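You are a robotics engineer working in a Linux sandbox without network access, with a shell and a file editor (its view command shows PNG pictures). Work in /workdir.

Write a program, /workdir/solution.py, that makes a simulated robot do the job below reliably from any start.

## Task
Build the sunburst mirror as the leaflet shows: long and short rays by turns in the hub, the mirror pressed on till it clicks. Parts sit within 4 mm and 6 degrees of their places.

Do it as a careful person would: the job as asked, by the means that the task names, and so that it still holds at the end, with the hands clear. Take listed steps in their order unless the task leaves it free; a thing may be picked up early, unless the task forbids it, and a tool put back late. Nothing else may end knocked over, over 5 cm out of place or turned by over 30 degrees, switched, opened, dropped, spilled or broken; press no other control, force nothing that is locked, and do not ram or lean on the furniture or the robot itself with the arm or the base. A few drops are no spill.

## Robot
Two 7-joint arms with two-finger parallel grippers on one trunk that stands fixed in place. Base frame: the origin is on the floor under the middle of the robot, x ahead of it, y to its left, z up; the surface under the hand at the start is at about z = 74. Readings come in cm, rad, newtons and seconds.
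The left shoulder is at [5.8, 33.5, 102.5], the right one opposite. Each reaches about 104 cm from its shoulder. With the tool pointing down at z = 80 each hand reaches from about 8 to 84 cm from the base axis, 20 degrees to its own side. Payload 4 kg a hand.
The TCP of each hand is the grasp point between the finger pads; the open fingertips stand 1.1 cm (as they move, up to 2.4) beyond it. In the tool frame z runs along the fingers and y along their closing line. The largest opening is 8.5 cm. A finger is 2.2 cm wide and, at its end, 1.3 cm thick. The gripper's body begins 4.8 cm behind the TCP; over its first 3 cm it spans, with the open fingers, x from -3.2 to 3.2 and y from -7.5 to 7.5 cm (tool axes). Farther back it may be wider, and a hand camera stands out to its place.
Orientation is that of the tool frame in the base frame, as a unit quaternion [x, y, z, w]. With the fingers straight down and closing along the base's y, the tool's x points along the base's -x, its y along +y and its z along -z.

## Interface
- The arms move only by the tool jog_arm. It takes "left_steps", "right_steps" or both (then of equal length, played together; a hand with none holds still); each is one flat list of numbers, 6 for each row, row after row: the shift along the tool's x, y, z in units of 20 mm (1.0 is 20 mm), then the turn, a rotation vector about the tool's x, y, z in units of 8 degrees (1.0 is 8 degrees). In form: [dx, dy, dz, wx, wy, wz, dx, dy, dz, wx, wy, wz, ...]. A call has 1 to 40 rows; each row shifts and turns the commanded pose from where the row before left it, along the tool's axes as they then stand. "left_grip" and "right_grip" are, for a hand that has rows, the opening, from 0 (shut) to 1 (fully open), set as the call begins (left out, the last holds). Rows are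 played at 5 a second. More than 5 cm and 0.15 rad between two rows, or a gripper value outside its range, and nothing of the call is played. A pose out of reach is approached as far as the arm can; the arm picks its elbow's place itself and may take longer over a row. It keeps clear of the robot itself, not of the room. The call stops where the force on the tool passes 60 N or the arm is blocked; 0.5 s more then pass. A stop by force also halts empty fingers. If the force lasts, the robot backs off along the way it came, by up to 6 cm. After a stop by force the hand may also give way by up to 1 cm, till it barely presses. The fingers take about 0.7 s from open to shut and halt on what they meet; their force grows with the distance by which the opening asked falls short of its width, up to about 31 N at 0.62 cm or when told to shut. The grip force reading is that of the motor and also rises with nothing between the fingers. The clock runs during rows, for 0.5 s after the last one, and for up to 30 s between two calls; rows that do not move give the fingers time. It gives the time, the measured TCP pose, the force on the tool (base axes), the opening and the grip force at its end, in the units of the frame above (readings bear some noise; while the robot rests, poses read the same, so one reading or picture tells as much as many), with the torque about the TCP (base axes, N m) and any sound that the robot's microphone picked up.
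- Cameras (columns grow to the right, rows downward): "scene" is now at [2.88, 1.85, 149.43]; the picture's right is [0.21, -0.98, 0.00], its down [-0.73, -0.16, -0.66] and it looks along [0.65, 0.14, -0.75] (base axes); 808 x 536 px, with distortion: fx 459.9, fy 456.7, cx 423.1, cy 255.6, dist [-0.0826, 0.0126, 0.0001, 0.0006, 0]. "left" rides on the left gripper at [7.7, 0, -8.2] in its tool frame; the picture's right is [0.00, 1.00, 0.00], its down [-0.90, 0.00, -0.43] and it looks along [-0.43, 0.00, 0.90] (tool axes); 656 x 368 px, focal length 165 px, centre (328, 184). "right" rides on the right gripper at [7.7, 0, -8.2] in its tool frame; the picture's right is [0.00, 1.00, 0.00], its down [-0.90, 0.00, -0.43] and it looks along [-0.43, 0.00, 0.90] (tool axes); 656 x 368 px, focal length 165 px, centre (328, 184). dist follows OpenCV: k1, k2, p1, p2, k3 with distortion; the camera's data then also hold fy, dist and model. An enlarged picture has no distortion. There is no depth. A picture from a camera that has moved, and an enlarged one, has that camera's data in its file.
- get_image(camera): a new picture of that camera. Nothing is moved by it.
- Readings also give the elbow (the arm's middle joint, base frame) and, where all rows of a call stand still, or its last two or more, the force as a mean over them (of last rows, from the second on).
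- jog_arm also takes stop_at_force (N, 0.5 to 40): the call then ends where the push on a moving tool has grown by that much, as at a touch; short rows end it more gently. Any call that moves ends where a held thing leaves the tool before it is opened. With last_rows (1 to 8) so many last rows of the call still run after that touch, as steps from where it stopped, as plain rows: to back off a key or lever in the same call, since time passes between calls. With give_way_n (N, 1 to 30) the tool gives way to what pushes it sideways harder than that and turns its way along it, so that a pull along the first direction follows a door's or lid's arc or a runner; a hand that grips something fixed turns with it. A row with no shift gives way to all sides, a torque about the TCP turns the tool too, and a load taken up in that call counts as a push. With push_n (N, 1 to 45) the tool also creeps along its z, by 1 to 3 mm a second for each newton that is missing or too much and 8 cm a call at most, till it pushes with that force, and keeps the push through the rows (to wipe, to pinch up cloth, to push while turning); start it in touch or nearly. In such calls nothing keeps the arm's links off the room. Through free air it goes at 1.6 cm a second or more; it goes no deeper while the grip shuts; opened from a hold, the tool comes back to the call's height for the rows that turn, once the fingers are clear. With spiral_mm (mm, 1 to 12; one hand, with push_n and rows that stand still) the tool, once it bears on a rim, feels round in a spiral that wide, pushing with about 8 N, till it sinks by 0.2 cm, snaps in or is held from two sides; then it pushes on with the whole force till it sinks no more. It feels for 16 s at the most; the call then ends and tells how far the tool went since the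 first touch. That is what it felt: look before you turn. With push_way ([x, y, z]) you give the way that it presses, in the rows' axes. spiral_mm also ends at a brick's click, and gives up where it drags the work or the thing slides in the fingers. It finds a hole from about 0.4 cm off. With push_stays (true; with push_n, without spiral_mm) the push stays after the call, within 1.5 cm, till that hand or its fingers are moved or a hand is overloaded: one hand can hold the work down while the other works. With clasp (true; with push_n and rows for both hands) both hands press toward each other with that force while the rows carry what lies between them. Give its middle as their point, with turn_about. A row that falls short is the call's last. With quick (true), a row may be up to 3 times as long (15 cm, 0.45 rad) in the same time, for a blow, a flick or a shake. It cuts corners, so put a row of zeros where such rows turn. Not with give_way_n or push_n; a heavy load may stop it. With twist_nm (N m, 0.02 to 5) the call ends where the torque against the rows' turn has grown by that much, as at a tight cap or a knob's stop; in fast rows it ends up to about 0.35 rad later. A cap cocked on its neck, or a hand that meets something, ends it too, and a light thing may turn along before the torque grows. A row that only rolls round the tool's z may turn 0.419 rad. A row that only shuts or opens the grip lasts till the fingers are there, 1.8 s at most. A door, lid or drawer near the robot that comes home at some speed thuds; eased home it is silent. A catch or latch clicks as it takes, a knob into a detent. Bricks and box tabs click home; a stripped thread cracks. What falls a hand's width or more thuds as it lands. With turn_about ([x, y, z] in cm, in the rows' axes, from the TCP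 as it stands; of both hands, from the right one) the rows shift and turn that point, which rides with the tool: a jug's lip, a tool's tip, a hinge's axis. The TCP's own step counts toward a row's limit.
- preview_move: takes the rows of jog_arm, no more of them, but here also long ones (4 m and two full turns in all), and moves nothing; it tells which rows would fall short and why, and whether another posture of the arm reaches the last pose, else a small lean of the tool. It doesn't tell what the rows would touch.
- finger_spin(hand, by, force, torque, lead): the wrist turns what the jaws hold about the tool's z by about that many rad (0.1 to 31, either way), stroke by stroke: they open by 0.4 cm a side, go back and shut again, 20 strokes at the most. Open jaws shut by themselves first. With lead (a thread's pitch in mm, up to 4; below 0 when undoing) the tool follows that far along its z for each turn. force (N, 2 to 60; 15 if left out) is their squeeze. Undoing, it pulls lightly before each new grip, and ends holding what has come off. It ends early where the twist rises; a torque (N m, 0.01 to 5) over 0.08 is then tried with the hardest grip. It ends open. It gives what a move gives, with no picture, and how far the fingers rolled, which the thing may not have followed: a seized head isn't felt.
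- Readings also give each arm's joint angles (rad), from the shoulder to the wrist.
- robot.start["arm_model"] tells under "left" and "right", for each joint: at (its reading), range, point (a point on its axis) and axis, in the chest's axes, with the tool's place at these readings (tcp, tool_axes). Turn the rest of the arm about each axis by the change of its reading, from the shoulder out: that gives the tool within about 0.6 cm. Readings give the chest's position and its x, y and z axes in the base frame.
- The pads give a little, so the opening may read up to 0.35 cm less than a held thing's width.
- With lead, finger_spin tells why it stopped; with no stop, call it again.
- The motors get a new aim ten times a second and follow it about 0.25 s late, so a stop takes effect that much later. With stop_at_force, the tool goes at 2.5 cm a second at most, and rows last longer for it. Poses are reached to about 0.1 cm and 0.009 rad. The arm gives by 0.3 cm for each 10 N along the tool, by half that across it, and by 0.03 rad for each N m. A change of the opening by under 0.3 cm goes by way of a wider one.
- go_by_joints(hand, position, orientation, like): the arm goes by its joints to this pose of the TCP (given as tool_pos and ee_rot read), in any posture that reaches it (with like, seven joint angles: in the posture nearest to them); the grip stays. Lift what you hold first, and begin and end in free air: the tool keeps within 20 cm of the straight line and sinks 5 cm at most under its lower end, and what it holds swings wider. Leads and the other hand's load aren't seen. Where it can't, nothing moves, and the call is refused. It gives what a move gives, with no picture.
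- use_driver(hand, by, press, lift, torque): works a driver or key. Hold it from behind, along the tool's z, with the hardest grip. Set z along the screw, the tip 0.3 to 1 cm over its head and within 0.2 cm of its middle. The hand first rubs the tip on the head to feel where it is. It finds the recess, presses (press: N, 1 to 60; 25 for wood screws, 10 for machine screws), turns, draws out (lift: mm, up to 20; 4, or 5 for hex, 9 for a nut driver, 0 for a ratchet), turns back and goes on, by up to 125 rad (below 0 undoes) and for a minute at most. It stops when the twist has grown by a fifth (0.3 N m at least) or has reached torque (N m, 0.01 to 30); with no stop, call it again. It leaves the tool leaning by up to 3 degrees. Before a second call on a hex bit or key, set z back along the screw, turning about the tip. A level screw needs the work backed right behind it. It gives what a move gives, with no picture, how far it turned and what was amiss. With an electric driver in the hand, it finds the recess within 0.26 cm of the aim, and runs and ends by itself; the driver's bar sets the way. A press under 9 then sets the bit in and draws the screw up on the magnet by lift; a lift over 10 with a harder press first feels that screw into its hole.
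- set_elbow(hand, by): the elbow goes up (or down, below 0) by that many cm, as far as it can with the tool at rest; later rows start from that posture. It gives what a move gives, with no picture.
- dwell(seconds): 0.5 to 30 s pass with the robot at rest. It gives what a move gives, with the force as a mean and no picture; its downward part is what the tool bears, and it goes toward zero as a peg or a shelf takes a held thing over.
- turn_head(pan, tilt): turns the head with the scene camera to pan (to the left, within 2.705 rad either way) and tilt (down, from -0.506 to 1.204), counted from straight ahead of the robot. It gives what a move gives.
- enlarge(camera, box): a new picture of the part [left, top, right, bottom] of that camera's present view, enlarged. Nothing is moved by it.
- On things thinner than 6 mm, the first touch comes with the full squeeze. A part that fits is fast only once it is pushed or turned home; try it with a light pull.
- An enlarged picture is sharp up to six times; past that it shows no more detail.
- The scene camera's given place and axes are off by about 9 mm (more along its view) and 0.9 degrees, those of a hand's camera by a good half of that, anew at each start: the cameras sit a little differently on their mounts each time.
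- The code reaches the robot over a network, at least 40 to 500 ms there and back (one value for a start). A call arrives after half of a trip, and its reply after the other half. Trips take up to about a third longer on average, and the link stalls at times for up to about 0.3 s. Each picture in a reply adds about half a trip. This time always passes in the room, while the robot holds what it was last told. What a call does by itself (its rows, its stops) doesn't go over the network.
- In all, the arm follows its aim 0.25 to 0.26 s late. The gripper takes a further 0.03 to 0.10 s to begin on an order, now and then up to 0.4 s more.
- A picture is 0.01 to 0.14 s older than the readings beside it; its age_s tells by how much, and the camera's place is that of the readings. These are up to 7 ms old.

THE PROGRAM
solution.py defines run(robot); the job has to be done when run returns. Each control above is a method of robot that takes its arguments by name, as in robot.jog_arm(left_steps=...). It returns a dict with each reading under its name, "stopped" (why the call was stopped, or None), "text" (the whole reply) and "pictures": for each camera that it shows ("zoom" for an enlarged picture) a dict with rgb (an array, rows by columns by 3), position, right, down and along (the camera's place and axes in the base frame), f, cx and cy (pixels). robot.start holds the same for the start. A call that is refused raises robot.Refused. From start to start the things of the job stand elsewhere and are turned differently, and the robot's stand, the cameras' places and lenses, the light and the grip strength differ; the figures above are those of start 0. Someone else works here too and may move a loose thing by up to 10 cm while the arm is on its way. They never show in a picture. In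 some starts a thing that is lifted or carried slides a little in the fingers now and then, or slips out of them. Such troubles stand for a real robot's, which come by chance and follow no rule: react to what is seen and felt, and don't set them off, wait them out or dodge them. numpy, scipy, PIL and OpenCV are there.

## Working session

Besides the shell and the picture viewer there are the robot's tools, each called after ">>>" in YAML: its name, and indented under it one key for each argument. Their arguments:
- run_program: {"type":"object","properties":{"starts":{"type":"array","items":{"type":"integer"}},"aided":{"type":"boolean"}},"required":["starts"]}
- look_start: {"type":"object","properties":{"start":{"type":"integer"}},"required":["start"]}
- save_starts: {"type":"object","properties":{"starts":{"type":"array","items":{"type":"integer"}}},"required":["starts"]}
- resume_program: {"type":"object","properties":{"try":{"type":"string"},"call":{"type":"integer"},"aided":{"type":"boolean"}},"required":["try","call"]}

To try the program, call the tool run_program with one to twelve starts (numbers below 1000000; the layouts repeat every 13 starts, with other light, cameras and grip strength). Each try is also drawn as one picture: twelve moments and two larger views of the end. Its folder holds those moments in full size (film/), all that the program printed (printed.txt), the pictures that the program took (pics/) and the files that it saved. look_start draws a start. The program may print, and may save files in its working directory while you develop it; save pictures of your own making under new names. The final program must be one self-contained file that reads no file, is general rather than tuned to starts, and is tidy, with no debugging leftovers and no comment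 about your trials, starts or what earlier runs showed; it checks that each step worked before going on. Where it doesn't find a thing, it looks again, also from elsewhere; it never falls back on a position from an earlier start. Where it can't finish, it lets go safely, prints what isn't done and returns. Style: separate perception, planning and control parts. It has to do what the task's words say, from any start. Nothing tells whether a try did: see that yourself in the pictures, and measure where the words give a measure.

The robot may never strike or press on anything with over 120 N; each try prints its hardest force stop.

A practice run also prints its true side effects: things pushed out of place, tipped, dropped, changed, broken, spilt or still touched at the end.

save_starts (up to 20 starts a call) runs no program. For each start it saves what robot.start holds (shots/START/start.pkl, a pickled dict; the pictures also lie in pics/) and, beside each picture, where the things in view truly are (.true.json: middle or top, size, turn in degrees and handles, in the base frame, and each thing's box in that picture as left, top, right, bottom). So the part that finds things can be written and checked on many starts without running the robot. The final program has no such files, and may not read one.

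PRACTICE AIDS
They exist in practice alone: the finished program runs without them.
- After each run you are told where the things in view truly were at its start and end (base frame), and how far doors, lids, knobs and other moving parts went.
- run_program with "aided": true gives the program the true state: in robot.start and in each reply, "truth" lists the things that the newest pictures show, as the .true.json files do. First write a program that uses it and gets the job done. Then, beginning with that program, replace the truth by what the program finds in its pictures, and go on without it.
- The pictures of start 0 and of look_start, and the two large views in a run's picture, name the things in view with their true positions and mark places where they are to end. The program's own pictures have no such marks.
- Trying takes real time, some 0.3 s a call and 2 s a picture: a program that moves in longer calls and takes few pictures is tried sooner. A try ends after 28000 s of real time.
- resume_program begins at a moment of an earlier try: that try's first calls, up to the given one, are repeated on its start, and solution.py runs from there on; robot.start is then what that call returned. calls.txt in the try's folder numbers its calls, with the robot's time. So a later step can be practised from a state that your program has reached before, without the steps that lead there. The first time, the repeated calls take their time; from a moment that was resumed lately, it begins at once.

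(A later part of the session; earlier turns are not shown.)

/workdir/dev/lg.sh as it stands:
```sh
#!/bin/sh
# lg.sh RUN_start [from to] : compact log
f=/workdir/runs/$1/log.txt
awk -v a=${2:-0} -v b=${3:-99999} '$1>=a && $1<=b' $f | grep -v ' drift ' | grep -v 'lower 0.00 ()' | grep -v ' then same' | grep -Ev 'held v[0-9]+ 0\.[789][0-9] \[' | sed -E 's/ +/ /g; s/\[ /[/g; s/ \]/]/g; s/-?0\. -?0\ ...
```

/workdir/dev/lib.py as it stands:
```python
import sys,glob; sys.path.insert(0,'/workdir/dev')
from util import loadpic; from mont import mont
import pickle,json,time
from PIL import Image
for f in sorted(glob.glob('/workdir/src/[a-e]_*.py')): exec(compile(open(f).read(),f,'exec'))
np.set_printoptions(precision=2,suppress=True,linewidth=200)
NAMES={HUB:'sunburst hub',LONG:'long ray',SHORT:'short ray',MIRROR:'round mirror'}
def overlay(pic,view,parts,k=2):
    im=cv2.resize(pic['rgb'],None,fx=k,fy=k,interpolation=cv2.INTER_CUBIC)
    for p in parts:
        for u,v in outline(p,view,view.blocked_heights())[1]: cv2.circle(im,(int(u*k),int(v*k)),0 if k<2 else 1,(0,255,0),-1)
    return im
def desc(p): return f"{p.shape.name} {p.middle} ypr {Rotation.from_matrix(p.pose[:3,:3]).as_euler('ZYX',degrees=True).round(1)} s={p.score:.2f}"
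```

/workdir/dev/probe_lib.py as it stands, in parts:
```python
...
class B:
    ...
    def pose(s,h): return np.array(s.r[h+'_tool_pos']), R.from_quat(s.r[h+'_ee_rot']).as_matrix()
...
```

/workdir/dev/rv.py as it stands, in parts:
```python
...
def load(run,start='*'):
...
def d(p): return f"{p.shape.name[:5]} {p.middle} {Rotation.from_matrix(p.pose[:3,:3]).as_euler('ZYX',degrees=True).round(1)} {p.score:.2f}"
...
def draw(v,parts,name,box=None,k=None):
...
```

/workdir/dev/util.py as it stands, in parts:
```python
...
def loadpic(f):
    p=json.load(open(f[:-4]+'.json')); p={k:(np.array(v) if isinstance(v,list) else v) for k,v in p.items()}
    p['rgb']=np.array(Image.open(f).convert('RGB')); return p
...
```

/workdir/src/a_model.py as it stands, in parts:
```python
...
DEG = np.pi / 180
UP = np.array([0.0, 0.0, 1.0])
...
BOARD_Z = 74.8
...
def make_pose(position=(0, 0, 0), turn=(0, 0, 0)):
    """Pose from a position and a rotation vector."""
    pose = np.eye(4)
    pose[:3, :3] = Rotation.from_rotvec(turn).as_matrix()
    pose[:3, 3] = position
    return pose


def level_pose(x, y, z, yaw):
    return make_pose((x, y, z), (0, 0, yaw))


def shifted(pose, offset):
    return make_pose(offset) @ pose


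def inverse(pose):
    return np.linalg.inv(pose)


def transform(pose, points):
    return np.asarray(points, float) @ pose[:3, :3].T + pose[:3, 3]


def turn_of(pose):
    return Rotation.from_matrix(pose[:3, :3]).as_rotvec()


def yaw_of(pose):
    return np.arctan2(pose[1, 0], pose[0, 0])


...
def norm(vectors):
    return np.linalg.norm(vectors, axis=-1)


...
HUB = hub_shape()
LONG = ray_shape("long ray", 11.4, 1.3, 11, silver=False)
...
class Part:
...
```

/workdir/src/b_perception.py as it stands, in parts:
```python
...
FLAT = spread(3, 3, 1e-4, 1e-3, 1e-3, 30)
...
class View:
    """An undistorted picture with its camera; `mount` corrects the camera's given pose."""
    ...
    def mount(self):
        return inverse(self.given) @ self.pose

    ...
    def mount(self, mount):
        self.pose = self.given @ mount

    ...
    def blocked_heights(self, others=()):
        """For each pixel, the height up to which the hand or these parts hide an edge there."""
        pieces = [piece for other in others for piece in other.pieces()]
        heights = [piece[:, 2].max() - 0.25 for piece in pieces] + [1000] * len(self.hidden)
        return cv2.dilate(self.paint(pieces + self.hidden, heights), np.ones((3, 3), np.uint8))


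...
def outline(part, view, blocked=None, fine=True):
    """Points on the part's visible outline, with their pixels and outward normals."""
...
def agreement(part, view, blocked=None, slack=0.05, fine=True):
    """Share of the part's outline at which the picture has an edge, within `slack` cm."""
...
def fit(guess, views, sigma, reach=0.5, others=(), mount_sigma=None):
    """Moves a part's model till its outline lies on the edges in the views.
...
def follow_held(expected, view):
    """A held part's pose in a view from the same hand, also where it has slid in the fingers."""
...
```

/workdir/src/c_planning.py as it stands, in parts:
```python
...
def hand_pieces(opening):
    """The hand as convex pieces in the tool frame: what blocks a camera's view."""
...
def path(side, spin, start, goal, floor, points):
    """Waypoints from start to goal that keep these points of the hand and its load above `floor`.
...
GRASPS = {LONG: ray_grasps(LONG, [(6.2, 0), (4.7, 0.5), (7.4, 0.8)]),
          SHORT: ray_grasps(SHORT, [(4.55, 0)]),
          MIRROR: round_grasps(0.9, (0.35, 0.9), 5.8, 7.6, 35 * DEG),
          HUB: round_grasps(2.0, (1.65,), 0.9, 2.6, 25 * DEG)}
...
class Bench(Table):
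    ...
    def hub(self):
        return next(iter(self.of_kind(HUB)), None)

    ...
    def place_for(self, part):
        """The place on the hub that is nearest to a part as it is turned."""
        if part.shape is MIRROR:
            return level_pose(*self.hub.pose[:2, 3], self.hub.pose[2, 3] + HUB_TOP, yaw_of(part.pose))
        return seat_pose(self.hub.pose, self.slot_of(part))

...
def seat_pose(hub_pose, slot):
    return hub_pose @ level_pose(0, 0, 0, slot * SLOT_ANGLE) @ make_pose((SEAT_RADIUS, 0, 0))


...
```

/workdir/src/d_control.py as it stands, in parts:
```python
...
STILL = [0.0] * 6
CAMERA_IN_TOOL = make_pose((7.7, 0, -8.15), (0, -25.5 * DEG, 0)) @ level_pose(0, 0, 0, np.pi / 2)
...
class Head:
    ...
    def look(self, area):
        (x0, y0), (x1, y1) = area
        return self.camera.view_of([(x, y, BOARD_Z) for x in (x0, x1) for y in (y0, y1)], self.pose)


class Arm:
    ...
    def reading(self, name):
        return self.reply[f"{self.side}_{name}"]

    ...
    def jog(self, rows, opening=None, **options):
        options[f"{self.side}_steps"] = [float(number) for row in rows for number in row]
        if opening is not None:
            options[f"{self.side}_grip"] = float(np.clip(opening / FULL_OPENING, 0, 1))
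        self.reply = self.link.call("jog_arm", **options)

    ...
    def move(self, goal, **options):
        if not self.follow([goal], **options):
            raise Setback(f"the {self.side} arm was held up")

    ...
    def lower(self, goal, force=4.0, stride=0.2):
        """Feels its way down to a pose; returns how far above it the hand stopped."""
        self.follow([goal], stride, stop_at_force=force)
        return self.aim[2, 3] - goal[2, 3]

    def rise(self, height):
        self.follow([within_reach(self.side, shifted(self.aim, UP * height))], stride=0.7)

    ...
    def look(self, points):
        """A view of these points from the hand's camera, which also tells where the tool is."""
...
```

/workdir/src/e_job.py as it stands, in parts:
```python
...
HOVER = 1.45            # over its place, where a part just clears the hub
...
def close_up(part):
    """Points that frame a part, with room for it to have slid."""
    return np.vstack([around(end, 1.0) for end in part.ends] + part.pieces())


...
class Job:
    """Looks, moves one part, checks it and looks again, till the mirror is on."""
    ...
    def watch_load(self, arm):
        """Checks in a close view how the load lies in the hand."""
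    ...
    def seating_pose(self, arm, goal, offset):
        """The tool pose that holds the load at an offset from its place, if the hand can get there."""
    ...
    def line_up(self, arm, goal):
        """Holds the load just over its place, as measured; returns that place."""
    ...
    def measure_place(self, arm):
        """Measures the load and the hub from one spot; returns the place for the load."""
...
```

```bash
cd /workdir; cat dev/probe9.py | cut -c1-220; cat runs/009_start0/printed.txt | cut -c1-260 | head -60; W=200 dev/lg.sh 014_start3 | grep -B3 -A30 "lower 1.17" | cut -c1-150
```

```text
import pickle
np.set_printoptions(precision=2,suppress=True,linewidth=200)
def desc(p): return f"{p.shape.name} {p.middle} ypr {Rotation.from_matrix(p.pose[:3,:3]).as_euler('ZYX',degrees=True).round(1)} s={p.score:.2f}"
def truth(robot,shape,near,cam='scene'):
    T=robot.get_image(camera=cam)['truth']; name={HUB:'sunburst hub',MIRROR:'round mirror'}.get(shape,shape.name)
    t=min((t for t in T if t['name']==name),key=lambda t:norm(np.array(t['centre'][:2])-near[:2]))
    c=t['centre']; P=level_pose(c[0],c[1],74.8,t['yaw']*DEG)
    return Part(shape,P@make_pose((-shape.radius,0,0)) if shape in RAYS else P),t
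def around(p,r): return np.vstack([at_height(circle(r,12,p[:2]),p[2])])
def extra(a): return [l for l in a.reply['text'].split('\n') if not l.startswith(('left_','right_','chest','head','time'))]
def calib(a,hub):
    b=bearing(a.side,hub.middle)
    for tries in range(2):
        vs=[]
        for spin,pitch in ((-1.7,0.2),(0,0),(1.7,0.2)):
            P=tool_pose(hub.middle+[0,0,9],b+spin,pitch)@make_pose((-3,0,0)); a.travel(within_reach(a.side,P),79); vs.append(a.look(around(hub.middle,6.5)))
        hub=truth(a.robot,HUB,hub.middle,a.side)[0]
        for r in (0.9,0.5,0.2): h=fit(hub,vs,spread(3,3,.0001,.001,.001,30),r,mount_sigma=MOUNT_SPREAD*2); hub=h
        print('CAL',desc(h),vs[0].mount[:3,3],turn_of(vs[0].mount)*100)
        if h.score>.8: break
    a.camera.mount=vs[0].mount; return h
def pick(a,part,g):
    a.travel(shifted(part.pose@g.approach,UP*3.5),78.5); a.grip(g.opening)
    part=fit(part,[a.look(around(part.middle,7))],FLAT,0.4); print(desc(part))
    a.move(shifted(part.pose@g.approach,UP*3.0)); print('short by',a.lower(part.pose@g.approach)); a.grip(0)
    v=a.look(around(part.middle,7)); part=fit(part,[v],FLAT,0.2); print('closed',a.opening,desc(part))
    return inverse(v.tool)@part.pose
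def run(robot):
    L,Rr=Arm(robot,'left'),Arm(robot,'right')
    hub,_=truth(robot,HUB,np.zeros(2)) if 0 else (None,None)
    Rr.travel(tool_pose((33,-55,92),-0.6),85); L.travel(tool_pose((33,55,92),0.6),85)
    hub,t=truth(robot,HUB,np.zeros(2)); first=abs(t['centre'][1]-11.9)<1
    ray,_=truth(robot,LONG,np.array([64.9,32.9]) if first else np.array([60,40]))
    hub=calib(L,hub); ray,_=truth(robot,LONG,ray.middle,'left')
    H=pick(L,ray,make_grasp((4.8,0,1.45),np.pi,0,0,0.25,1.4,2.9,0,True)); L.rise(3)
    k=3 if first else int(round((np.pi*0.7-yaw_of(hub.pose))/SLOT_ANGLE))
    def state(a,shape,H,hub,place):
        v=a.look(around(hub.middle,7.5)); g=Part(shape,v.tool@H)
        f=fit(g,[v],spread(.2,.1,.02,.3,.3,1),0.12); hub=fit(hub,[v],spread(3,3,.0001,.001,.001,30),0.3,others=[f])
        E=inverse(place(hub))@g.pose
        return hub,f"err {E[:3,3]*10} yaw {turn_of(E)/DEG} refit {(inverse(g.pose)@f.pose)[:3,3]*10} {f.score:.2f} hub {hub.middle[:2]} {yaw_of(hub.pose)/DEG:.1f}"
    place=lambda hub:seat_pose(hub.pose,k)
    T=lambda off:place(hub)@make_pose(off)@inverse(H)
    L.travel(T((0,0,3)),77.5); hub,s=state(L,LONG,H,hub,place); print('above',s)
    if first:
        for off in ((0,0),(0,.06),(0,.1),(0,-.06),(0,-.1),(.07,0),(.12,0),(-.07,0),(-.12,0),(0,.15)):
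            L.move(T((*off,1.4)),stride=1); hub,s=state(L,LONG,H,hub,place)
            L.move(T((*off,1.4))); d=L.lower(T((*off,0.5)),3,0.1); hub,s=state(L,LONG,H,hub,place); print(off,f'short {d:.2f}',s); L.rise(1.4-0.5-d+0.2)
        for off in ((0,.2),(.2,0),(-.15,-.15)):
            L.move(T((*off,1.4)),stride=1); hub,s=state(L,LONG,H,hub,place); L.move(T((*off,1.3)))
            t0=L.reply['time_s']; L.jog([STILL]*3,push_n=5,spiral_mm=4); print(extra(L),L.reading('force'),L.reply['time_s']-t0); L.aim=L.measured; L.doubt=1
            hub,s=state(L,LONG,H,hub,place); print('spiral',off,s); L.rise(1.8)
    L.move(T((0,0,1.4)),stride=1); hub,s=state(L,LONG,H,hub,place)
    for i in range(4):
        L.move(T((0,0,1.4))); d=L.lower(T((0,0,-.1)),3,0.1); hub,s=state(L,LONG,H,hub,place); print('final',d,s)
        if d<0.5: break
    L.grip(2.4); L.rise(4)
    if not first:
        g=make_grasp((0,0,2),bearing('left',hub.middle)-yaw_of(hub.pose),0,0,1.65,0.9,2.6,0,True)
        H=pick(L,hub,g); L.follow([shifted(L.aim,(-4,5,0.05))@make_pose(turn=(0,0,0.2))],stride=0.4,stop_at_force=10); print(extra(L),L.reading('force'),L.opening)
        L.grip(2.6); L.rise(6); print(truth(robot,HUB,hub.middle,'left')[1],truth(robot,LONG,hub.middle,'left')[1]); return
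    L.travel(tool_pose((33,55,92),0.6),80)
    m,_=truth(robot,MIRROR,np.zeros(2)); hub=calib(Rr,hub)
    m.pose=level_pose(*m.pose[:3,3],bearing('right',hub.middle))
    H=pick(Rr,m,make_grasp((0,0,.9),0,22*DEG,0,0.35,5.8,7.6,0,True)); Rr.rise(3.5); a=Rr
    yaw=yaw_of(Rr.aim@H)
    place=lambda hub:level_pose(*hub.pose[:2,3],74.8+HUB_TOP,yaw)
    T=lambda off:place(hub)@make_pose(off)@inverse(H)
    a.travel(T((0,0,2)),77.7); hub,s=state(a,MIRROR,H,hub,place); print('above',s)
    for off in ((0,.25),(0,.15),(0,.1),(0,.05),(0,0)):
        a.move(T((*off,1.0)),stride=1); hub,s=state(a,MIRROR,H,hub,place)
        a.move(T((*off,1.0))); d=a.lower(T((*off,-.1)),3,0.1); ex=extra(a); hub,s=state(a,MIRROR,H,hub,place); print(off,f'short {d:.2f}',s,[e for e in ex if 'stopped' not in e])
        if off!=(0,0): a.rise(1.1-d)
    for F in (6,10,15,20,28):
        d=a.lower(shifted(a.aim,-UP*1.5),F,0.1); ex=extra(a); hub,s=state(a,MIRROR,H,hub,place); print(F,s,[e for e in ex if 'stopped' not in e])
        if any('click' in e for e in ex): break
    a.grip(7.6); a.rise(5); print(truth(robot,MIRROR,hub.middle,'right')[1]); print(a.reply['text'])
CAL hub [66.39 11.92 75.8 ] ypr [-16.5  -0.    0. ] s=0.97 [-0.19  0.12  1.47] [-0.85 -0.11 -1.98]
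long ray [64.95 32.9  75.51] ypr [105.8  -0.   -0. ] s=0.83
short by 0.0
closed 1.41 long ray [64.95 32.88 75.53] ypr [106.8  -0.   -0. ] s=0.87
above err [-0.37  1.13 32.19] yaw [ 0.05  0.01 -0.16] refit [-0.58  0.03 -0.07] 0.90 hub [66.47 11.95] -16.6
(0, 0) short 0.00 err [-0.21 -0.28  4.59] yaw [ 0.03  0.01 -0.14] refit [-0.28  0.12  0.08] 0.79 hub [66.47 11.89] -16.6
(0, 0.06) short 0.00 err [0.55 0.49 4.09] yaw [ 0.03  0.01 -0.14] refit [-0.45  0.17  0.17] 0.82 hub [66.46 11.9 ] -16.6
(0, 0.1) short 0.00 err [-0.06  0.65  4.5 ] yaw [ 0.04 -0.01 -0.16] refit [-0.29  0.13  0.08] 0.83 hub [66.48 11.9 ] -16.5
(0, -0.06) short 0.45 err [-0.77 -0.91  9.97] yaw [0.07 0.04 0.29] refit [-0.6   0.08  0.17] 0.84 hub [66.47 11.92] -16.5
(0, -0.1) short 0.00 err [ 0.57 -0.35  5.39] yaw [ 0.07  0.01 -0.16] refit [-0.35  0.1   0.1 ] 0.79 hub [66.47 11.89] -16.6
(0.07, 0) short 0.00 err [ 0.68 -0.3   5.19] yaw [ 0.05  0.01 -0.16] refit [-0.32  0.06 -0.  ] 0.78 hub [66.48 11.91] -16.6
(0.12, 0) short 0.00 err [0.64 0.07 5.79] yaw [ 0.06  0.21 -0.19] refit [-0.25 -0.01 -0.05] 0.82 hub [66.47 11.91] -16.5
(-0.07, 0) short 0.40 err [-0.65  0.03  9.37] yaw [0.02 0.05 0.34] refit [-0.57  0.09  0.17] 0.85 hub [66.41 12.01] -16.5
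(-0.12, 0) short 0.79 err [-1.51 -0.39 13.38] yaw [ 0.01  0.03 -0.16] refit [-0.56 -0.04  0.12] 0.79 hub [66.39 12.02] -16.5
(0, 0.15) short 0.00 err [0.5  0.67 6.04] yaw [-0.11  0.12 -0.11] refit [-0.22  0.11 -0.01] 0.83 hub [66.4  12.01] -16.5
["left joints allow a turn about the tool's z of: [2.967, -4.538]", 'the left tool went since the first touch: [-0.04, -0.06, -0.01]'] [-0.2, -1.9, 3.8] 19.200000000000017
spiral (0, 0.2) err [ 0.43  0.15 -0.12] yaw [ 0.01 -0.18 -1.21] refit [-0.44  0.04  0.21] 0.78 hub [66.2  11.86] -14.9
["left joints allow a turn about the tool's z of: [2.967, -4.363]", 'the left tool went since the first touch: [0.0, -0.12, -0.96]', 'stopped in row 3 (left hand): it sank and bears again, or is held from two sides; the commanded pose is now the measured one']
spiral (0.2, 0) err [ 0.18 -0.39  0.07] yaw [-0.27 -0.14  0.03] refit [-0.39 -0.04  0.14] 0.80 hub [66.18 11.9 ] -15.0
["left joints allow a turn about the tool's z of: [2.967, -4.363]", 'the left tool went since the first touch: [-0.19, 0.01, -1.31]', 'stopped in row 3 (left hand): it sank and bears again, or is held from two sides; the commanded pose is now the measured one'
spiral (-0.15, -0.15) err [-0.25  0.75  0.06] yaw [ 0.33 -0.15 -0.74] refit [-0.12  0.16 -0.04] 0.79 hub [66.2  11.86] -15.1
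final 0.06600255599830973 err [ 0.18 -0.37 -0.05] yaw [ 0.28 -0.13  0.09] refit [-0.39 -0.03  0.14] 0.80 hub [66.22 11.86] -15.1
Traceback (most recent call last):
  File "solution.py", line 992, in run
    m,_=truth(robot,MIRROR,np.zeros(2)); hub=calib(Rr,hub)
                                             ~~~~~^^^^^^^^
  File "solution.py", line 945, in calib
    P=tool_pose(hub.middle+[0,0,9],b+spin,pitch)@make_pose((-3,0,0)); a.travel(within_reach(a.side,P),79); vs.append(a.look(around(hub.middle,6.5)))
                                                                      ~~~~~~~~^^^^^^^^^^^^^^^^^^^^^^^^^^^
  File "solution.py", line 906, in travel
    raise Setback(f"the {self.side} arm did not get through")
<run_path>.Setback: the right arm did not get through
 530.5 took v73 1.4 short [53.97 -10.52 75.34] [-140. 8. 1.] 0.80 off [0.01 0.06 -0.15]
 538.1 held v74 0.82 SLID [0.25 0.08 -0.72] [-0.13 -0.27 -0.45]
 544.8 hover [-0.02 -0.03 1.45] hub [65.5 7.] 5.8
 549.6 lower 1.17 (3.0, 0.1) stop
 549.6 bottom [0. -0.03 1.16] [0.17 0.19 0.26]
 553.5 hover [0.06 -0.03 1.53] hub [65.51 7.02] 5.8
 558.1 lower 1.19 (3.0, 0.1) stop
 558.1 bottom [0.01 0.07 1.14] [-0.16 -0.15 -0.11]
 562.0 hover [-0.03 0.09 1.47] hub [65.49 6.98] 5.8
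 566.7 lower 1.16 (3.0, 0.1) stop
 566.7 bottom [0.07 0.01 1.14] [0.18 0.21 -0.14]
 570.6 hover [-0.05 -0.12 1.44] hub [65.53 6.99] 5.9
 575.3 lower 1.20 (3.0, 0.1) stop
 575.3 bottom [-0.02 -0.04 1.15] [-0.17 -0.15 0.27]
 579.2 hover [0.05 -0.01 1.52] hub [65.5 7.01] 5.8
 584.0 lower 1.18 (3.0, 0.1) stop
 584.0 bottom [-0.01 0.02 1.15] [0.03 0.08 -0.06]
 588.0 hover [-0.05 0.04 1.52] hub [65.51 6.99] 5.8
 592.9 lower 1.16 (3.0, 0.1) stop
 592.9 bottom [0.01 -0.09 1.13] [0.01 0.08 -0.07]
 596.8 hover [-0.08 0.12 1.52] hub [65.52 7.] 5.8
 602.5 lower 0.59 (3.0, 0.1) stop
 602.5 bottom [0.24 -0.01 0.57] [0.02 0.02 -0.03]
 606.4 hover [-0.03 -0. 1.6] hub [65.51 6.99] 5.8
 611.4 lower 1.19 (3.0, 0.1) stop
 611.4 bottom [-0.15 -0.03 1.14] [0.03 0.07 -0.06]
 613.8 SETBACK <run_path>.Setback: the short ray does not go in
 637.9 PLAN v94 left short [70.5 20.38 75.5] [90. ] 0.97 -> seat [60.93 10.72 75.5] 141 cost 0.0 grasp [4.55 0. 2.67] roll 0.00
 663.6 took v96 1.39 short [70.52 20.16 75.5] [90. ] 0.80 off [-0.08 -0.03 0.]
 672.3 hover [0.05 -0.13 1.46] hub [65.51 6.96] 5.8
 680.8 lower 0.02 (3.0, 0.1) stop
 680.8 held v99 0.69 [0.01 ] [-0. -0. 0.02]
 680.8 bottom [0.01 0.03 0.01] [0.13 0.12 -0.08]
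 695.8 inspect v100 ['S 0.04 0 0.94', 'L 0.06 0 0.92', 'L 0.09 0 0.75', 'L 0.02 0 0.91', 'L 0.13 0 0.85']
```

```bash
cd /workdir; grep -n -E " (53[89]|54[0-9])\.[0-9] s" runs/016_start23/calls.txt | head -8; grep -E " (31[89]|32[0-9])\.[0-9] s" runs/016_start22/calls.txt; grep -E " 64[6-9]\.[0-9] s" runs/016_start23/calls.txt; grep -E "CAL" runs/016_start2[23]/log.txt; cat > dev/probe11.py <<'E'
def restore(robot,side,mount,shape,hub,yaw):
    robot.start['pictures']={c:robot.get_image(camera=c)['pictures'][c] for c in ('left','right','scene')}
    job=Job(robot); arm=job.arms[side]; arm.camera.cast=0.; job.aligned=True
    arm.camera.mount=make_pose(mount[:3],np.array(mount[3:])*DEG)
    b=job.bench; b.parts=[Part(HUB,level_pose(hub[0],hub[1],BOARD_Z,hub[2]*DEG))]
    part=Part(shape,level_pose(0,0,0,yaw*DEG),0.8); goal=b.place_for(part); part.pose=shifted(goal,UP*HOVER); b.parts.append(part)
    v=arm.look(close_up(part)); part.pose=fit(part,[v],FLAT,0.3).pose
    arm.load,arm.hold,arm.grasp=part,inverse(part.pose)@v.tool,GRASPS[shape][0]
    return job,arm,goal
def extra(a): return [l[:90] for l in a.reply['text'].split('\n') if not l.startswith(('left_','right_','chest','head','time','left joints','right joints'))]
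def down(a): return (-a.aim[2,:3]).tolist()
def spiral(a,n,mm): a.jog([STILL]*3,push_n=n,spiral_mm=mm,push_way=down(a))
def wiggle(a,n,r,**o):
    pts=[(0,0)]+[r*min(1,k/4)*np.array([np.cos(k*np.pi/4),np.sin(k*np.pi/4)]) for k in range(1,17)]+[(0,0)]*3
    rows=[[*(a.aim[:3,:3].T@np.r_[d,0]/2),0,0,0] for d in np.diff(np.array(pts),axis=0)]
    a.jog(rows,push_n=n,push_way=down(a),**o)
def give(a,n): a.jog([STILL]*10,push_n=n,give_way_n=1,push_way=down(a))
def trial(job,arm,goal,name,off,fn):
    goal=job.line_up(arm,goal); h0=job.bench.hub.pose.copy(); H0=arm.hold.copy()
    arm.move(job.seating_pose(arm,goal,(*off,HOVER))); d=arm.lower(job.seating_pose(arm,goal,(*off,-0.1)),3.0,0.1)
    s=f'{name} {off} first {d:.2f}'
    if d>0.5:
        t0=arm.reply['time_s']; fn(arm); arm.aim,arm.doubt=arm.measured,1.0; F=arm.reading('force'); ex=extra(arm); t=arm.reply['time_s']-t0
        job.watch_load(arm); E=inverse(goal)@arm.load.pose; S=arm.hold@inverse(H0)
        s+=f' -> {E[:3,3]} F {F} {t:.0f}s slid {S[:3,3]} {turn_of(S)[1]/DEG:.1f} {[e[:45] for e in ex if "since" not in e]}'
    arm.rise(HOVER+0.2-(arm.aim@inverse(arm.hold))[2,3]+BOARD_Z); goal=job.measure_place(arm); D=inverse(h0)@job.bench.hub.pose
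    print(s,f'hub {norm(D[:2,3]):.2f} {yaw_of(D)/DEG:.1f}',flush=True)
    return goal
def run(robot):
    job,arm,goal=restore(robot,*CASE)
    for off in OFFS:
        for name,fn in WAYS: goal=trial(job,arm,goal,name,off,fn)
E
```

```text
308:308 539.1 s jog_arm
309:309 540.8 s jog_arm
310:310 540.9 s enlarge
311:311 541.2 s enlarge
312:312 542.6 s jog_arm
313:313 545.2 s jog_arm
314:314 545.3 s enlarge
315:315 546.7 s jog_arm
158 319.2 s jog_arm
159 320.8 s jog_arm
160 321.0 s enlarge
161 326.2 s enlarge
162 327.8 s jog_arm
163 329.6 s jog_arm
164 329.7 s enlarge
393 646.8 s jog_arm
394 648.5 s jog_arm
395 648.6 s enlarge
runs/016_start22/log.txt:  55.1 CAL hub [63.63  9.21 75.8 ] [5. 0. 0.] 0.85 [ 0.53  0.19 -1.02] [-0.08 -1.24 -0.1 ]
runs/016_start22/log.txt: 100.6 CAL hub [63.71  9.12 75.8 ] [5. 0. 0.] 0.90 [-0.1  -0.37 -0.08] [-0.1  -0.27  0.06]
runs/016_start23/log.txt:  55.2 CAL hub [67.45 11.34 75.8 ] [ 4.  0. -0.] 0.93 [ 0.62 -0.19 -0.23] [-0.02  0.59 -0.08]
runs/016_start23/log.txt: 103.0 CAL hub [67.45 11.25 75.8 ] [ 3.  0. -0.] 0.95 [-0.05  0.16 -0.27] [-0.25  0.67 -0.58]
```

```bash
cd /workdir; cat > dev/probe.sh <<'E'
#!/bin/sh
cd /workdir; (cat src/[a-e]_*.py; echo 'np.set_printoptions(precision=2,suppress=True,linewidth=200)'; cat $1; echo "$2") > solution.py; python3 -m py_compile solution.py
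E
chmod +x dev/probe.sh; dev/probe.sh dev/probe11.py "
CASE=('left',[0.62,-0.19,-0.23,-0.02,0.59,-0.08],SHORT,(67.15,11.5,3.2),138)
OFFS=[(0,0),(0.13,0),(-0.13,0),(0,0.13),(0,-0.13)]
WAYS=[('wig3',lambda a:wiggle(a,3,0.15)),('give4',lambda a:give(a,4)),('spi',lambda a:spiral(a,4,3))]
"
```

```text
(no output)
```

>>> resume_program:
  try: "016_start23"
  call: 394

```text
start 23: the program ran to its end; ended at 904 s after 146 calls; force stops 0; side effects: sun ray5 is still touched; picture: runs/019_start23/film.png
truly, at the start (base frame, cm): sunburst hub middle [67.5, 11.3, 75.9], turned 3.0 degrees; long ray middle [56.0, 34.5, 75.8], turned 29.0 degrees; short ray middle [54.2, -9.8, 75.6], turned 119.0 degrees; long ray middle [66.3, 32.0, 75.8], turned -73.0 degrees; short ray middle [68.5, -14.2, 75.8], turned -95.0 degrees; long ray middle [74.1, 36.6, 75.8], turned -76.0 degrees; short ray middle [73.3, -16.0, 75.8], turned -88.0 degrees; long ray middle [78.5, 23.2, 75.8], turned -89.0 degrees; short ray middle [83.7, -12.4, 75.8], turned -110.0 degrees; round mirror middle [66.6, -25.4, 75.6], turned -64.0 degrees; sunburst mirror project board middle [69.7, 3.1, 74.4], turned -90.0 degrees
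truly, at the end (base frame, cm): sunburst hub middle [67.1, 11.5, 75.9], turned 4.0 degrees; long ray middle [59.6, 10.9, 75.8], turned -175.0 degrees; short ray middle [63.3, 7.0, 75.8], turned -129.0 degrees; long ray middle [66.8, 19.0, 75.8], turned 92.0 degrees; short ray middle [68.5, -14.2, 75.8], turned -95.0 degrees; long ray middle [74.7, 11.9, 75.8], turned 2.0 degrees; short ray middle [62.8, 15.4, 77.3], turned 138.0 degrees; long ray middle [67.8, 3.9, 75.8], turned -85.0 degrees; short ray middle [83.7, -12.4, 75.8], turned -110.0 degrees; round mirror middle [66.6, -25.4, 75.6], turned -64.0 degrees; sunburst mirror project board middle [69.7, 3.1, 74.4], turned -90.0 degrees; sunburst mirror leaflet middle [101.5, 0.3, 87.3], turned -87.0 degrees
wig3 (0, 0) first 1.05 -> [-0.05 -0.05  0.11] F [-0.3, 0.2, 3.1] 4s slid [-0. -0. -0.] 0.0 [] hub 0.02 -0.2
give4 (0, 0) first 0.17 hub 0.01 0.0
spi (0, 0) first 0.16 hub 0.05 -0.0
wig3 (0.13, 0) first 1.10 -> [-0.01 -0.01  0.15] F [0.2, -1.4, 4.4] 4s slid [-0.  0. -0.] 0.0 [] hub 0.11 -0.0
give4 (0.13, 0) first 1.09 -> [0.01 0.01 0.1 ] F [-0.8, 0.1, 5.6] 3s slid [-0.  0. -0.] 0.0 [] hub 0.02 -0.1
spi (0.13, 0) first 1.12 -> [ 0.02 -0.03  0.12] F [0.1, 0.3, 0.9] 5s slid [-0.  0. -0.] 0.0 ['stopped in row 3 (left hand): it sank and bea'] hub 0.03 -0.1
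wig3 (-0.13, 0) first 1.07 -> [-0.18 -0.03  0.15] F [-0.2, -1.0, 2.8] 4s slid [-0.  0. -0.] 0.0 [] hub 0.07 -0.2
give4 (-0.13, 0) first 1.09 -> [0.02 0.05 0.42] F [0.0, -0.1, -0.1] 3s slid [-0.    0.01 -0.  ] 0.0 [] hub 0.01 -0.0
spi (-0.13, 0) first 0.18 hub 0.03 0.0
wig3 (0, 0.13) first 1.14 -> [-0.03  0.07  0.14] F [2.7, 1.0, 1.6] 4s slid [-0.01  0.01 -0.  ] -0.0 [] hub 0.09 0.7
give4 (0, 0.13) first 1.09 -> [-0.05  0.05  0.18] F [-0.1, 1.5, 3.4] 3s slid [-0.    0.01 -0.  ] -0.0 [] hub 0.02 0.2
spi (0, 0.13) first 0.19 hub 0.05 0.5
wig3 (0, -0.13) first 1.15 -> [-0.05 -0.07  0.11] F [-1.4, -0.9, 4.1] 4s slid [-0.01  0.01  0.  ] -0.0 [] hub 0.08 -0.4
give4 (0, -0.13) first 1.13 -> [-0.05 -0.05  1.07] F [-0.8, 1.0, 4.5] 3s slid [ 0.  0. -0.] -0.0 [] hub 0.02 -0.1
spi (0, -0.13) first 1.16 -> [-0.04 -0.05  0.13] F [-0.7, -0.5, 1.1] 4s slid [-0.01  0.   -0.  ] -0.0 ['stopped in row 3 (left hand): it sank and bea'] hub 0.01 -0.1
```

```bash
cd /workdir; dev/probe.sh dev/probe11.py "
CASE=('left',[0.53,0.19,-1.02,-0.08,-1.24,-0.1],LONG,(63.69,9.17,4.7),-40)
OFFS=[(0,0),(0.22,0),(-0.22,0),(0,0.22),(0,-0.22)]
WAYS=[('wig3',lambda a:wiggle(a,3,0.2)),('spi',lambda a:spiral(a,4,4))]
"
```

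```text
(no output)
```

>>> resume_program:
  try: "016_start22"
  call: 162

```text
start 22: the program crashed; ended at 346 s after 14 calls; force stops 0; side effects: sun ray6 is still touched; picture: runs/020_start22/film.png
truly, at the start (base frame, cm): sunburst hub middle [63.7, 9.2, 75.9], turned -40.0 degrees; long ray middle [56.5, 31.5, 75.8], turned 74.0 degrees; short ray middle [52.2, -9.0, 75.0], turned 99.0 degrees; long ray middle [66.0, 29.2, 75.8], turned 86.0 degrees; short ray middle [66.1, -14.6, 75.8], turned -94.0 degrees; long ray middle [75.2, 22.2, 75.8], turned 68.0 degrees; short ray middle [73.0, -14.6, 75.8], turned -88.0 degrees; long ray middle [94.3, 27.6, 75.0], turned -30.0 degrees; short ray middle [78.7, -11.6, 75.8], turned -98.0 degrees; round mirror middle [64.1, -26.3, 75.6], turned 113.0 degrees; sunburst mirror project board middle [69.5, 4.5, 74.4], turned -90.0 degrees
truly, at the end (base frame, cm): sunburst hub middle [63.9, 8.9, 75.9], turned -40.0 degrees; long ray middle [58.9, 3.2, 75.8], turned -133.0 degrees; short ray middle [52.2, -9.0, 75.0], turned 99.0 degrees; long ray middle [58.1, 13.9, 75.8], turned 140.0 degrees; short ray middle [66.0, -14.6, 75.8], turned -94.0 degrees; long ray middle [68.7, 14.8, 75.8], turned 52.0 degrees; short ray middle [72.9, -14.6, 75.8], turned -88.0 degrees; long ray middle [69.8, 4.0, 76.0], turned -40.0 degrees; short ray middle [76.4, -12.8, 75.8], turned -61.0 degrees; round mirror middle [64.1, -26.3, 75.6], turned 113.0 degrees; sunburst mirror project board middle [69.5, 4.5, 74.4], turned -90.0 degrees; sunburst mirror leaflet middle [88.0, -11.4, 88.1], turned -58.0 degrees
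Traceback (most recent call last):
  File "solution.py", line 1871, in run
    for name,fn in WAYS: goal=trial(job,arm,goal,name,off,fn)
                              ~~~~~^^^^^^^^^^^^^^^^^^^^^^^^^^
  File "solution.py", line 1865, in trial
    arm.rise(HOVER+0.2-(arm.aim@inverse(arm.hold))[2,3]+BOARD_Z); goal=job.measure_place(arm); D=inverse(h0)@job.bench.hub.pose
                                                                       ~~~~~~~~~~~~~~~~~^^^^^
  File "solution.py", line 1760, in measure_place
    raise Setback("the hub has moved")
<run_path>.Setback: the hub has moved
```

```bash
cd /workdir; tail -n 16 runs/020_start22/calls.txt; ls runs/020_start22/pics | grep png | tail -8; python3 - <<'E'
import cv2,glob,numpy as np
fs=sorted(glob.glob('/workdir/runs/020_start22/pics/*zoom.png'))[-6:]
out=[]
for f in fs:
    im=cv2.imread(f); k=min(460/im.shape[1],400/im.shape[0]); im=cv2.resize(im,None,fx=k,fy=k,interpolation=cv2.INTER_AREA); out.append(np.pad(im,((0,401-im.shape[0]),(0,461-im.shape[1]),(0,0))))
cv2.imwrite('/tmp/o.png',np.vstack([np.hstack(out[:3]),np.hstack(out[3:])]))
E
```

```text
161 321.8 s enlarge
162 323.4 s jog_arm
163 323.5 s get_image
164 323.7 s get_image
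165 323.9 s get_image
166 324.3 s enlarge
167 325.7 s jog_arm
168 325.8 s enlarge
169 329.8 s enlarge
170 331.4 s jog_arm
171 332.9 s jog_arm
172 337.4 s jog_arm
173 337.5 s enlarge
174 344.9 s jog_arm
175 345.0 s enlarge
176 345.4 s enlarge
196_right.png
197_scene.png
198_zoom.png
200_zoom.png
201_zoom.png
205_zoom.png
208_zoom.png
209_zoom.png
```

View /tmp/o.png

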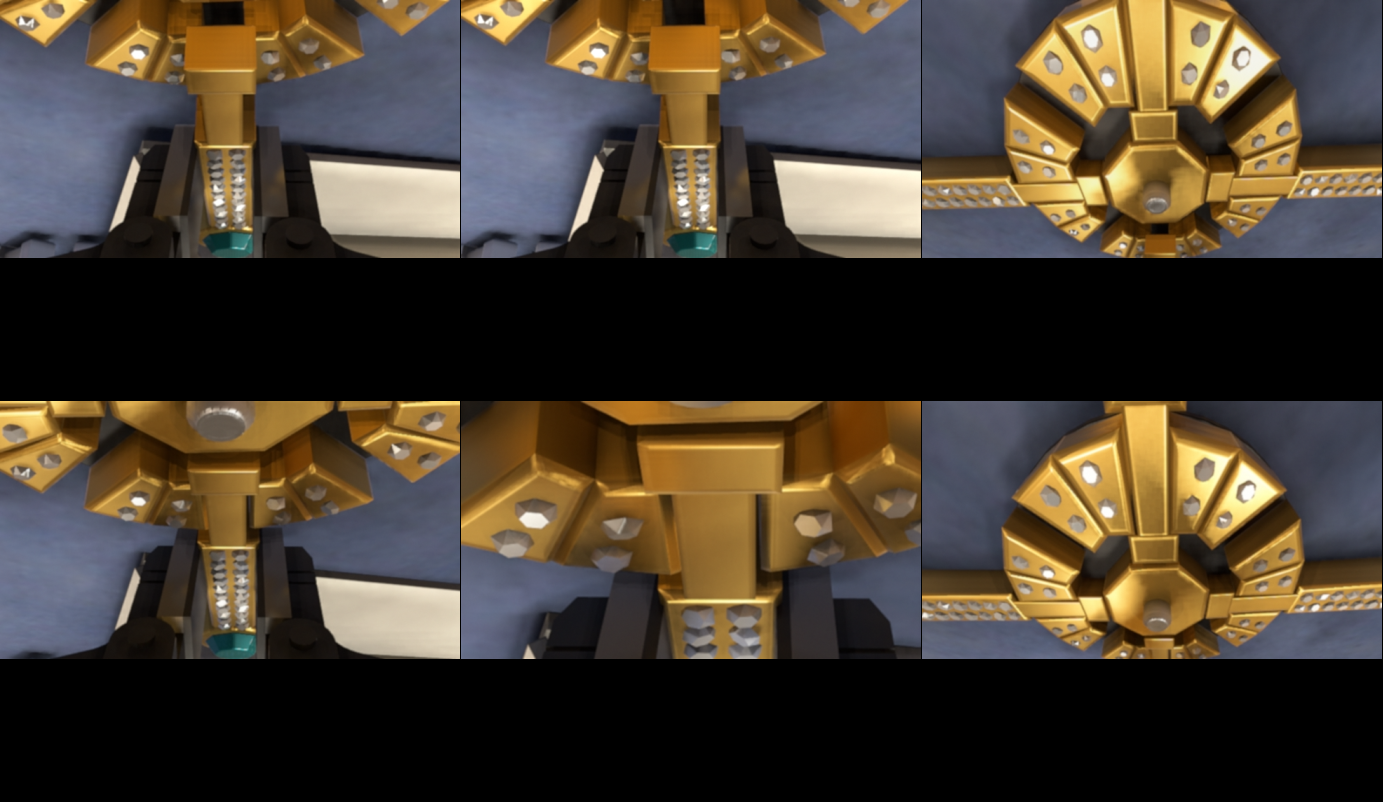

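```bash
cd /workdir; cat > /tmp/d22.py <<'E'
import sys; sys.path.insert(0,'/workdir/dev')
from rv import *
m=[0.53,0.19,-1.02,-0.08,-1.24,-0.1]; M=make_pose(m[:3],np.array(m[3:])*DEG)
def view(f):
    p=loadpic(f); v=View(p,M); v.rgb=p['rgb']; v.tool=v.given@inverse(CAMERA_IN_TOOL); v.hidden=[transform(v.tool,x) for x in hand_pieces(1.45)]; return v
v0=view('runs/020_start22/pics/200_zoom.png'); v1=view('runs/020_start22/pics/205_zoom.png')
hub=Part(HUB,level_pose(63.69,9.17,74.8,4.7*DEG)); g=Part(LONG,shifted(seat_pose(hub.pose,-1),UP*HOVER))
r=fit(g,[v0],FLAT,.3); print(d(r)); H=inverse(v0.tool)@r.pose
e=Part(LONG,v1.tool@H,0.8); print(d(e),agreement(e,v1,v1.blocked_heights()))
st=fit(e,[v1],FLAT*[0.07,0.03,1,1,1,0.03],0.12); print('steady',d(st))
h2=fit(hub,[v1],FLAT,.5); print(d(h2))
st2=fit(e,[v1],FLAT*[0.07,0.03,1,1,1,0.03],0.12,[h2]); print('steady w hub',d(st2))
s=follow_held(e,v1); print('follow',d(s),len(outline(s,v1,v1.blocked_heights())[0]),len(outline(st,v1,v1.blocked_heights())[0]))
cv2.imwrite('/tmp/o.png',np.hstack([draw(v0,[r],None,k=1),draw(v1,[st,s],None,k=1)]))
E
python3 /tmp/d22.py; grep -h SLID runs/01[3-6]*/log.txt | sed -E 's/ +/ /g' | awk '{print}' | cut -c1-100 | awk -F'[][]' '{split($4,a," "); split($2,b," "); if (a[2]^2>9 || b[1]^2+b[3]^2>0.09) print}'
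```

```text
long  [69.5   4.26 76.95] [-40.3   0.    0. ] 0.73
long  [69.47  4.19 76.  ] [-40.3  -0.3  -0.2] 0.80 0.6375742181546851
steady long  [69.46  4.19 76.  ] [-40.4  -0.3  -0.2] 0.64
hub [63.85  9.   75.8 ] [4.7 0.  0. ] 0.88
steady w hub long  [69.46  4.2  76.  ] [-40.3  -0.3  -0.2] 0.70
follow long  [67.93  5.49 75.56] [-39.7  25.6   0.3] 0.82 585 682
 714.8 held v107 0.84 SLID [ 0.21 -0.11 -1.84] [-2.22 -9.57 0.37]
 250.7 held v37 0.66 SLID [1.16 0.13 2.42] [-0.41 24.36 -0.34]
 259.9 held v38 0.79 SLID [-0.35 0.15 0.02] [ 0.18 -0.52 -1.09]
 265.7 held v39 0.76 SLID [-0.6 0.01 -0.34] [-0.05 7.93 0.21]
 538.1 held v74 0.82 SLID [ 0.25 0.08 -0.72] [-0.13 -0.27 -0.45]
 510.0 held v75 0.83 SLID [ 0.25 -0.02 -0.57] [-0.03 -3.39 0.45]
 609.2 held v96 0.67 SLID [-0.12 -0.03 0.29] [-0.02 0.62 0.45]
 362.5 held v63 0.84 SLID [-0.24 0.16 0.33] [ 4.78 1.04 -0.43]
 379.8 held v69 0.89 SLID [-0.07 0.07 0.34] [ 0.09 4.33 -0.79]
 767.0 held v129 0.79 SLID [ 0.18 0.01 -0.29] [-0.03 -0.21 -0.17]
 514.5 held v84 0.74 SLID [-0.22 -0.01 1.1 ] [-0.01 8.91 0.1 ]
 565.1 held v107 0.50 SLID [1.07 0.05 2.34] [-1.77 25.48 -0.38]
 576.0 held v109 0.59 SLID [-0.22 0.06 1.33] [-1.44 15.9 -0.71]
 336.7 held v65 0.91 SLID [-0.24 -0.08 1.55] [-0.72 7.94 0.51]
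 491.3 held v97 0.79 SLID [-0.01 -0.03 -0.32] [-0.09 -0.88 0.47]
 320.8 held v58 0.79 SLID [-0.37 0.02 0.27] [0.51 2.23 0.11]
 379.2 held v81 0.83 SLID [-2.04 -0.07 2.32] [ 0.51 26.16 0.85]
 282.9 held v52 0.83 SLID [-0.19 0.02 0.26] [0.41 0.58 0.13]
```

View /tmp/o.png

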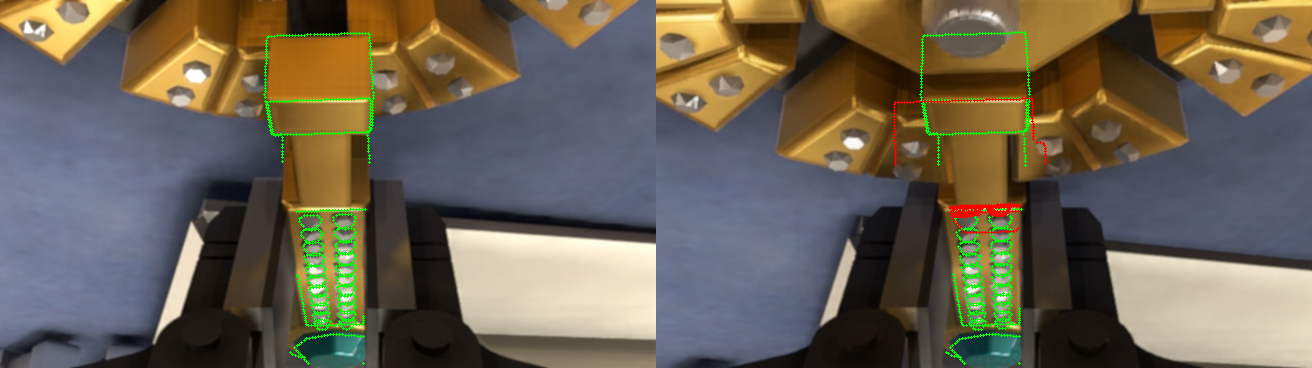

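```bash
cd /workdir; W=170 dev/lg.sh 016_start17 490 625; echo; W=220 dev/lg.sh 016_start14 600 720; echo;  W=220 dev/lg.sh 016_start18 850 1020
```

```text
 492.4 lower 0.99 (3.0, 0.1) stop
 492.4 bottom [-0.04 -0.08 0.95] [0.09 0.21 -0.04]
 495.4 hover [0.05 -0.03 1.46] hub [63.41 9.37] 3.3
 500.2 lower 1.03 (3.0, 0.1) stop
 500.2 bottom [0.09 -0.07 0.91] [0.12 -0.48 -0.09]
 503.3 hover [0.06 -0.01 1.48] hub [63.42 9.39] 3.3
 507.9 lower 1.00 (3.0, 0.1) stop
 507.9 bottom [0.12 0.03 0.94] [-0.25 -0.1 -0.01]
 511.0 hover [0.01 -0.12 1.5] hub [63.43 9.38] 3.3
 517.6 lower 0.00 (3.0, 0.1) 
 517.6 bottom [-0. 0.01 0.] [0.44 -0.07 -0.01]
 529.9 inspect v100 ['S 0.10 0 0.85', 'L 0.08 0 0.94', 'L 0.06 0 0.89', 'L 0.06 0 0.88', 'L 0.09 1 0.93']
 533.9 PLAN v103 right short [65.74 -20.11 75.5] [-119. ] 0.91 -> seat [59.49 5.02 75.5] -132 cost 0.0 grasp [4.55 0. 2.67] roll 0.00
 552.9 lower 0.14 () 
 555.3 shut 1.42
 555.3 took v105 1.42 short [65.65 -20.07 75.5] [-122. ] 0.80 off [-0.19 -0.2 -0.11]
 558.5 held v106 0.40 [-0.01 0.02 0.] [-0. -0. -0.59]
 558.5 SETBACK <run_path>.Setback: the short ray has shifted in the fingers
 565.1 held v107 0.50 SLID [1.07 0.05 2.34] [-1.77 25.48 -0.38]
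 574.0 lower 1.78 () stop
 576.0 held v109 0.59 SLID [-0.22 0.06 1.33] [-1.44 15.9 -0.71]
 585.1 lower 2.06 () stop
 593.5 held v111 0.53 SLID [-0.11 -0.01 -0.] [-0. -0. -0.23]
 604.5 lower 2.05 () stop
 606.2 held v113 0.53 [-0.07 -0.01 -0.] [-0. 0. -0.15]
 616.2 lower 2.04 () stop
 617.9 lower 5.34 () stop

 605.2 lower 0.29 (3.0, 0.1) 
 605.2 bottom [-0.05 -0.06 0.14] [0. 0.15 0.15]
 615.2 inspect v111 ['S 0.08 0 0.92', 'S 0.11 1 0.95', 'S 0.05 1 0.85', 'S 0.08 1 0.88', 'L 0.03 0 0.92', 'L 0.07 0 0.94', 'L 0.15 1 0.92', 'L 0.07 1 0.92']
 622.2 PLAN v114 left mirro [59.67 -17.03 75.6] [1. ] 0.81 -> seat [65.71 16.09 77.1] 0 cost 1.9 grasp [-0.35 0.29 3.02] roll 0.00
 645.6 shut 0.0
 645.6 SETBACK <run_path>.Setback: the fingers did not close on the mirror
 657.1 review [116, 117] -mirro [59.67 -16.97 75.6] [-4. ] 0.00; +mirro [69.02 -15.13 75.6] [-3. ] 0.83
 657.1 PLAN v118 right mirro [69.02 -15.13 75.6] [-3. ] 0.83 -> seat [65.71 16.09 77.1] 0 cost 2.5 grasp [-0.84 -0.31 3.11] roll 0.00
 680.6 shut 5.73
 680.6 took v120 5.73 mirro [68.75 -15.21 75.6] [-1. ] 0.92 off [0.17 -0.02 0.08]
 688.0 hover [0.07 -0.1 1.45] hub [65.74 16.04] 14.6
 694.3 lower 0.21 (3.0, 0.1) stop
 694.3 bottom [-0. -0.06 0.1] [-0.32 -0.02 -0.]
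 697.5 ! jog_arm right ['heard: snap'] [0.2, 2.5, 0.4]
 697.5 lower 1.21 (10, 0.1) stop
 706.7 inspect v126 ['S 0.06 0 0.90', 'S 0.09 1 0.94', 'S 0.08 1 0.82', 'S 0.05 1 0.86', 'L 0.04 0 0.91', 'L 0.08 0 0.96', 'L 0.14 1 0.92', 'L 0.07 1 0.94', 'M 0.04 0 0.68']
 712.3 END cpu 117 views 129

 852.4 lower 0.00 (3.0, 0.1) 
 852.4 bottom [0.02 0.01 0.05] [0.06 -0.18 0.21]
 864.4 inspect v177 ['L 0.09 0 0.83', 'L 0.06 1 0.91', 'S 0.05 0 0.80', 'S 0.06 0 0.88', 'S 0.05 0 0.85', 'S 0.09 0 0.82', 'L 0.04 0 0.90', 'L 0.10 0 0.92']
 868.1 PLAN v180 right mirro [74.66 -16.06 75.33] [-6. 1. 11.] 0.86 -> seat [66.47 15.1 77.1] 0 cost 2.5 grasp [-0.84 -0.31 3.11] roll 0.00
 887.3 shut 5.67
 887.3 took v182 5.67 mirro [74.73 -16.06 75.35] [-2. 1. 11.] 0.95 off [0.02 -0.03 -0.1]
 888.5 ! jog_arm right ['stopped in row 3 (right hand): the held thing left the tool; the commanded pose is now the measured one'] [1.2, 0.6, 1.2]
 888.5 SETBACK <run_path>.Setback: the mirror slipped out of the right hand
 892.7 PLAN v185 right mirro [74.73 -16.06 75.35] [-2. 1. 11.] 0.87 -> seat [66.47 15.1 77.1] 0 cost 2.5 grasp [-0.68 -0.57 3.11] roll 0.00
 912.4 shut 5.58
 912.4 took v187 5.58 mirro [74.96 -16.56 75.25] [-7. 2. 10.] 0.97 off [0.05 0.03 -0.18]
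 914.1 ! jog_arm right ['stopped in row 5 (right hand): the held thing left the tool; the commanded pose is now the measured one'] [-0.9, 2.9, -0.2]
 914.1 SETBACK <run_path>.Setback: the mirror slipped out of the right hand
 918.3 review [188, 189] -mirro [74.96 -16.56 75.25] [-7. 2. 10.] 0.20; +mirro [73.96 -14.82 75.77] [-6. -3. 6.] 0.66
 918.3 PLAN v190 right mirro [73.96 -14.82 75.77] [-6. -3. 6.] 0.66 -> seat [66.47 15.1 77.1] 0 cost 2.5 grasp [-0.45 -0.77 3.11] roll 0.00
 938.3 ! jog_arm right [] [-0.9, -0.8, 8.6]
 939.3 ! jog_arm right [] [-0.3, 0.0, 8.1]
 939.3 shut 0.0
 939.3 SETBACK <run_path>.Setback: the fingers did not close on the mirror
 948.4 review [192, 193] -mirro [74.34 -14.72 75.88] [-14. -4. 8.] 0.17; +mirro [77.04 -16.54 75.31] [7. -1. 9.] 0.87
 948.4 PLAN v194 right mirro [77.04 -16.54 75.31] [7. -1. 9.] 0.87 -> seat [66.47 15.1 77.1] 0 cost 2.5 grasp [-0.84 -0.31 3.11] roll 0.00
 969.3 shut 5.75
 969.3 took v196 5.75 mirro [77.18 -16.6 75.3] [9. -2. 10.] 0.90 off [-0.01 -0.04 0.1]
 981.7 held v197 0.89 SLID [0.17 0.03 -0.04] [-0.2 -2.56 -0.01]
 987.1 hover [0.08 0. 1.42] hub [66.31 15.15] 1.4
 992.2 lower 0.31 (3.0, 0.1) stop
 992.2 bottom [0.01 0.02 0.16] [-0.05 -0.19 -0.]
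 994.8 ! jog_arm right ['heard: snap'] [0.0, -0.5, -0.1]
 994.8 lower 1.19 (10, 0.1) stop
1006.4 inspect v202 ['L 0.02 0 0.90', 'L 0.03 0 0.94', 'S 0.06 0 0.88', 'S 0.07 0 0.90', 'S 0.06 0 0.82', 'S 0.08 0 0.85', 'L 0.04 0 0.87', 'L 0.10 0 0.88', 'M 0.05 0 0.64']
1012.4 END cpu 251 views 205
```

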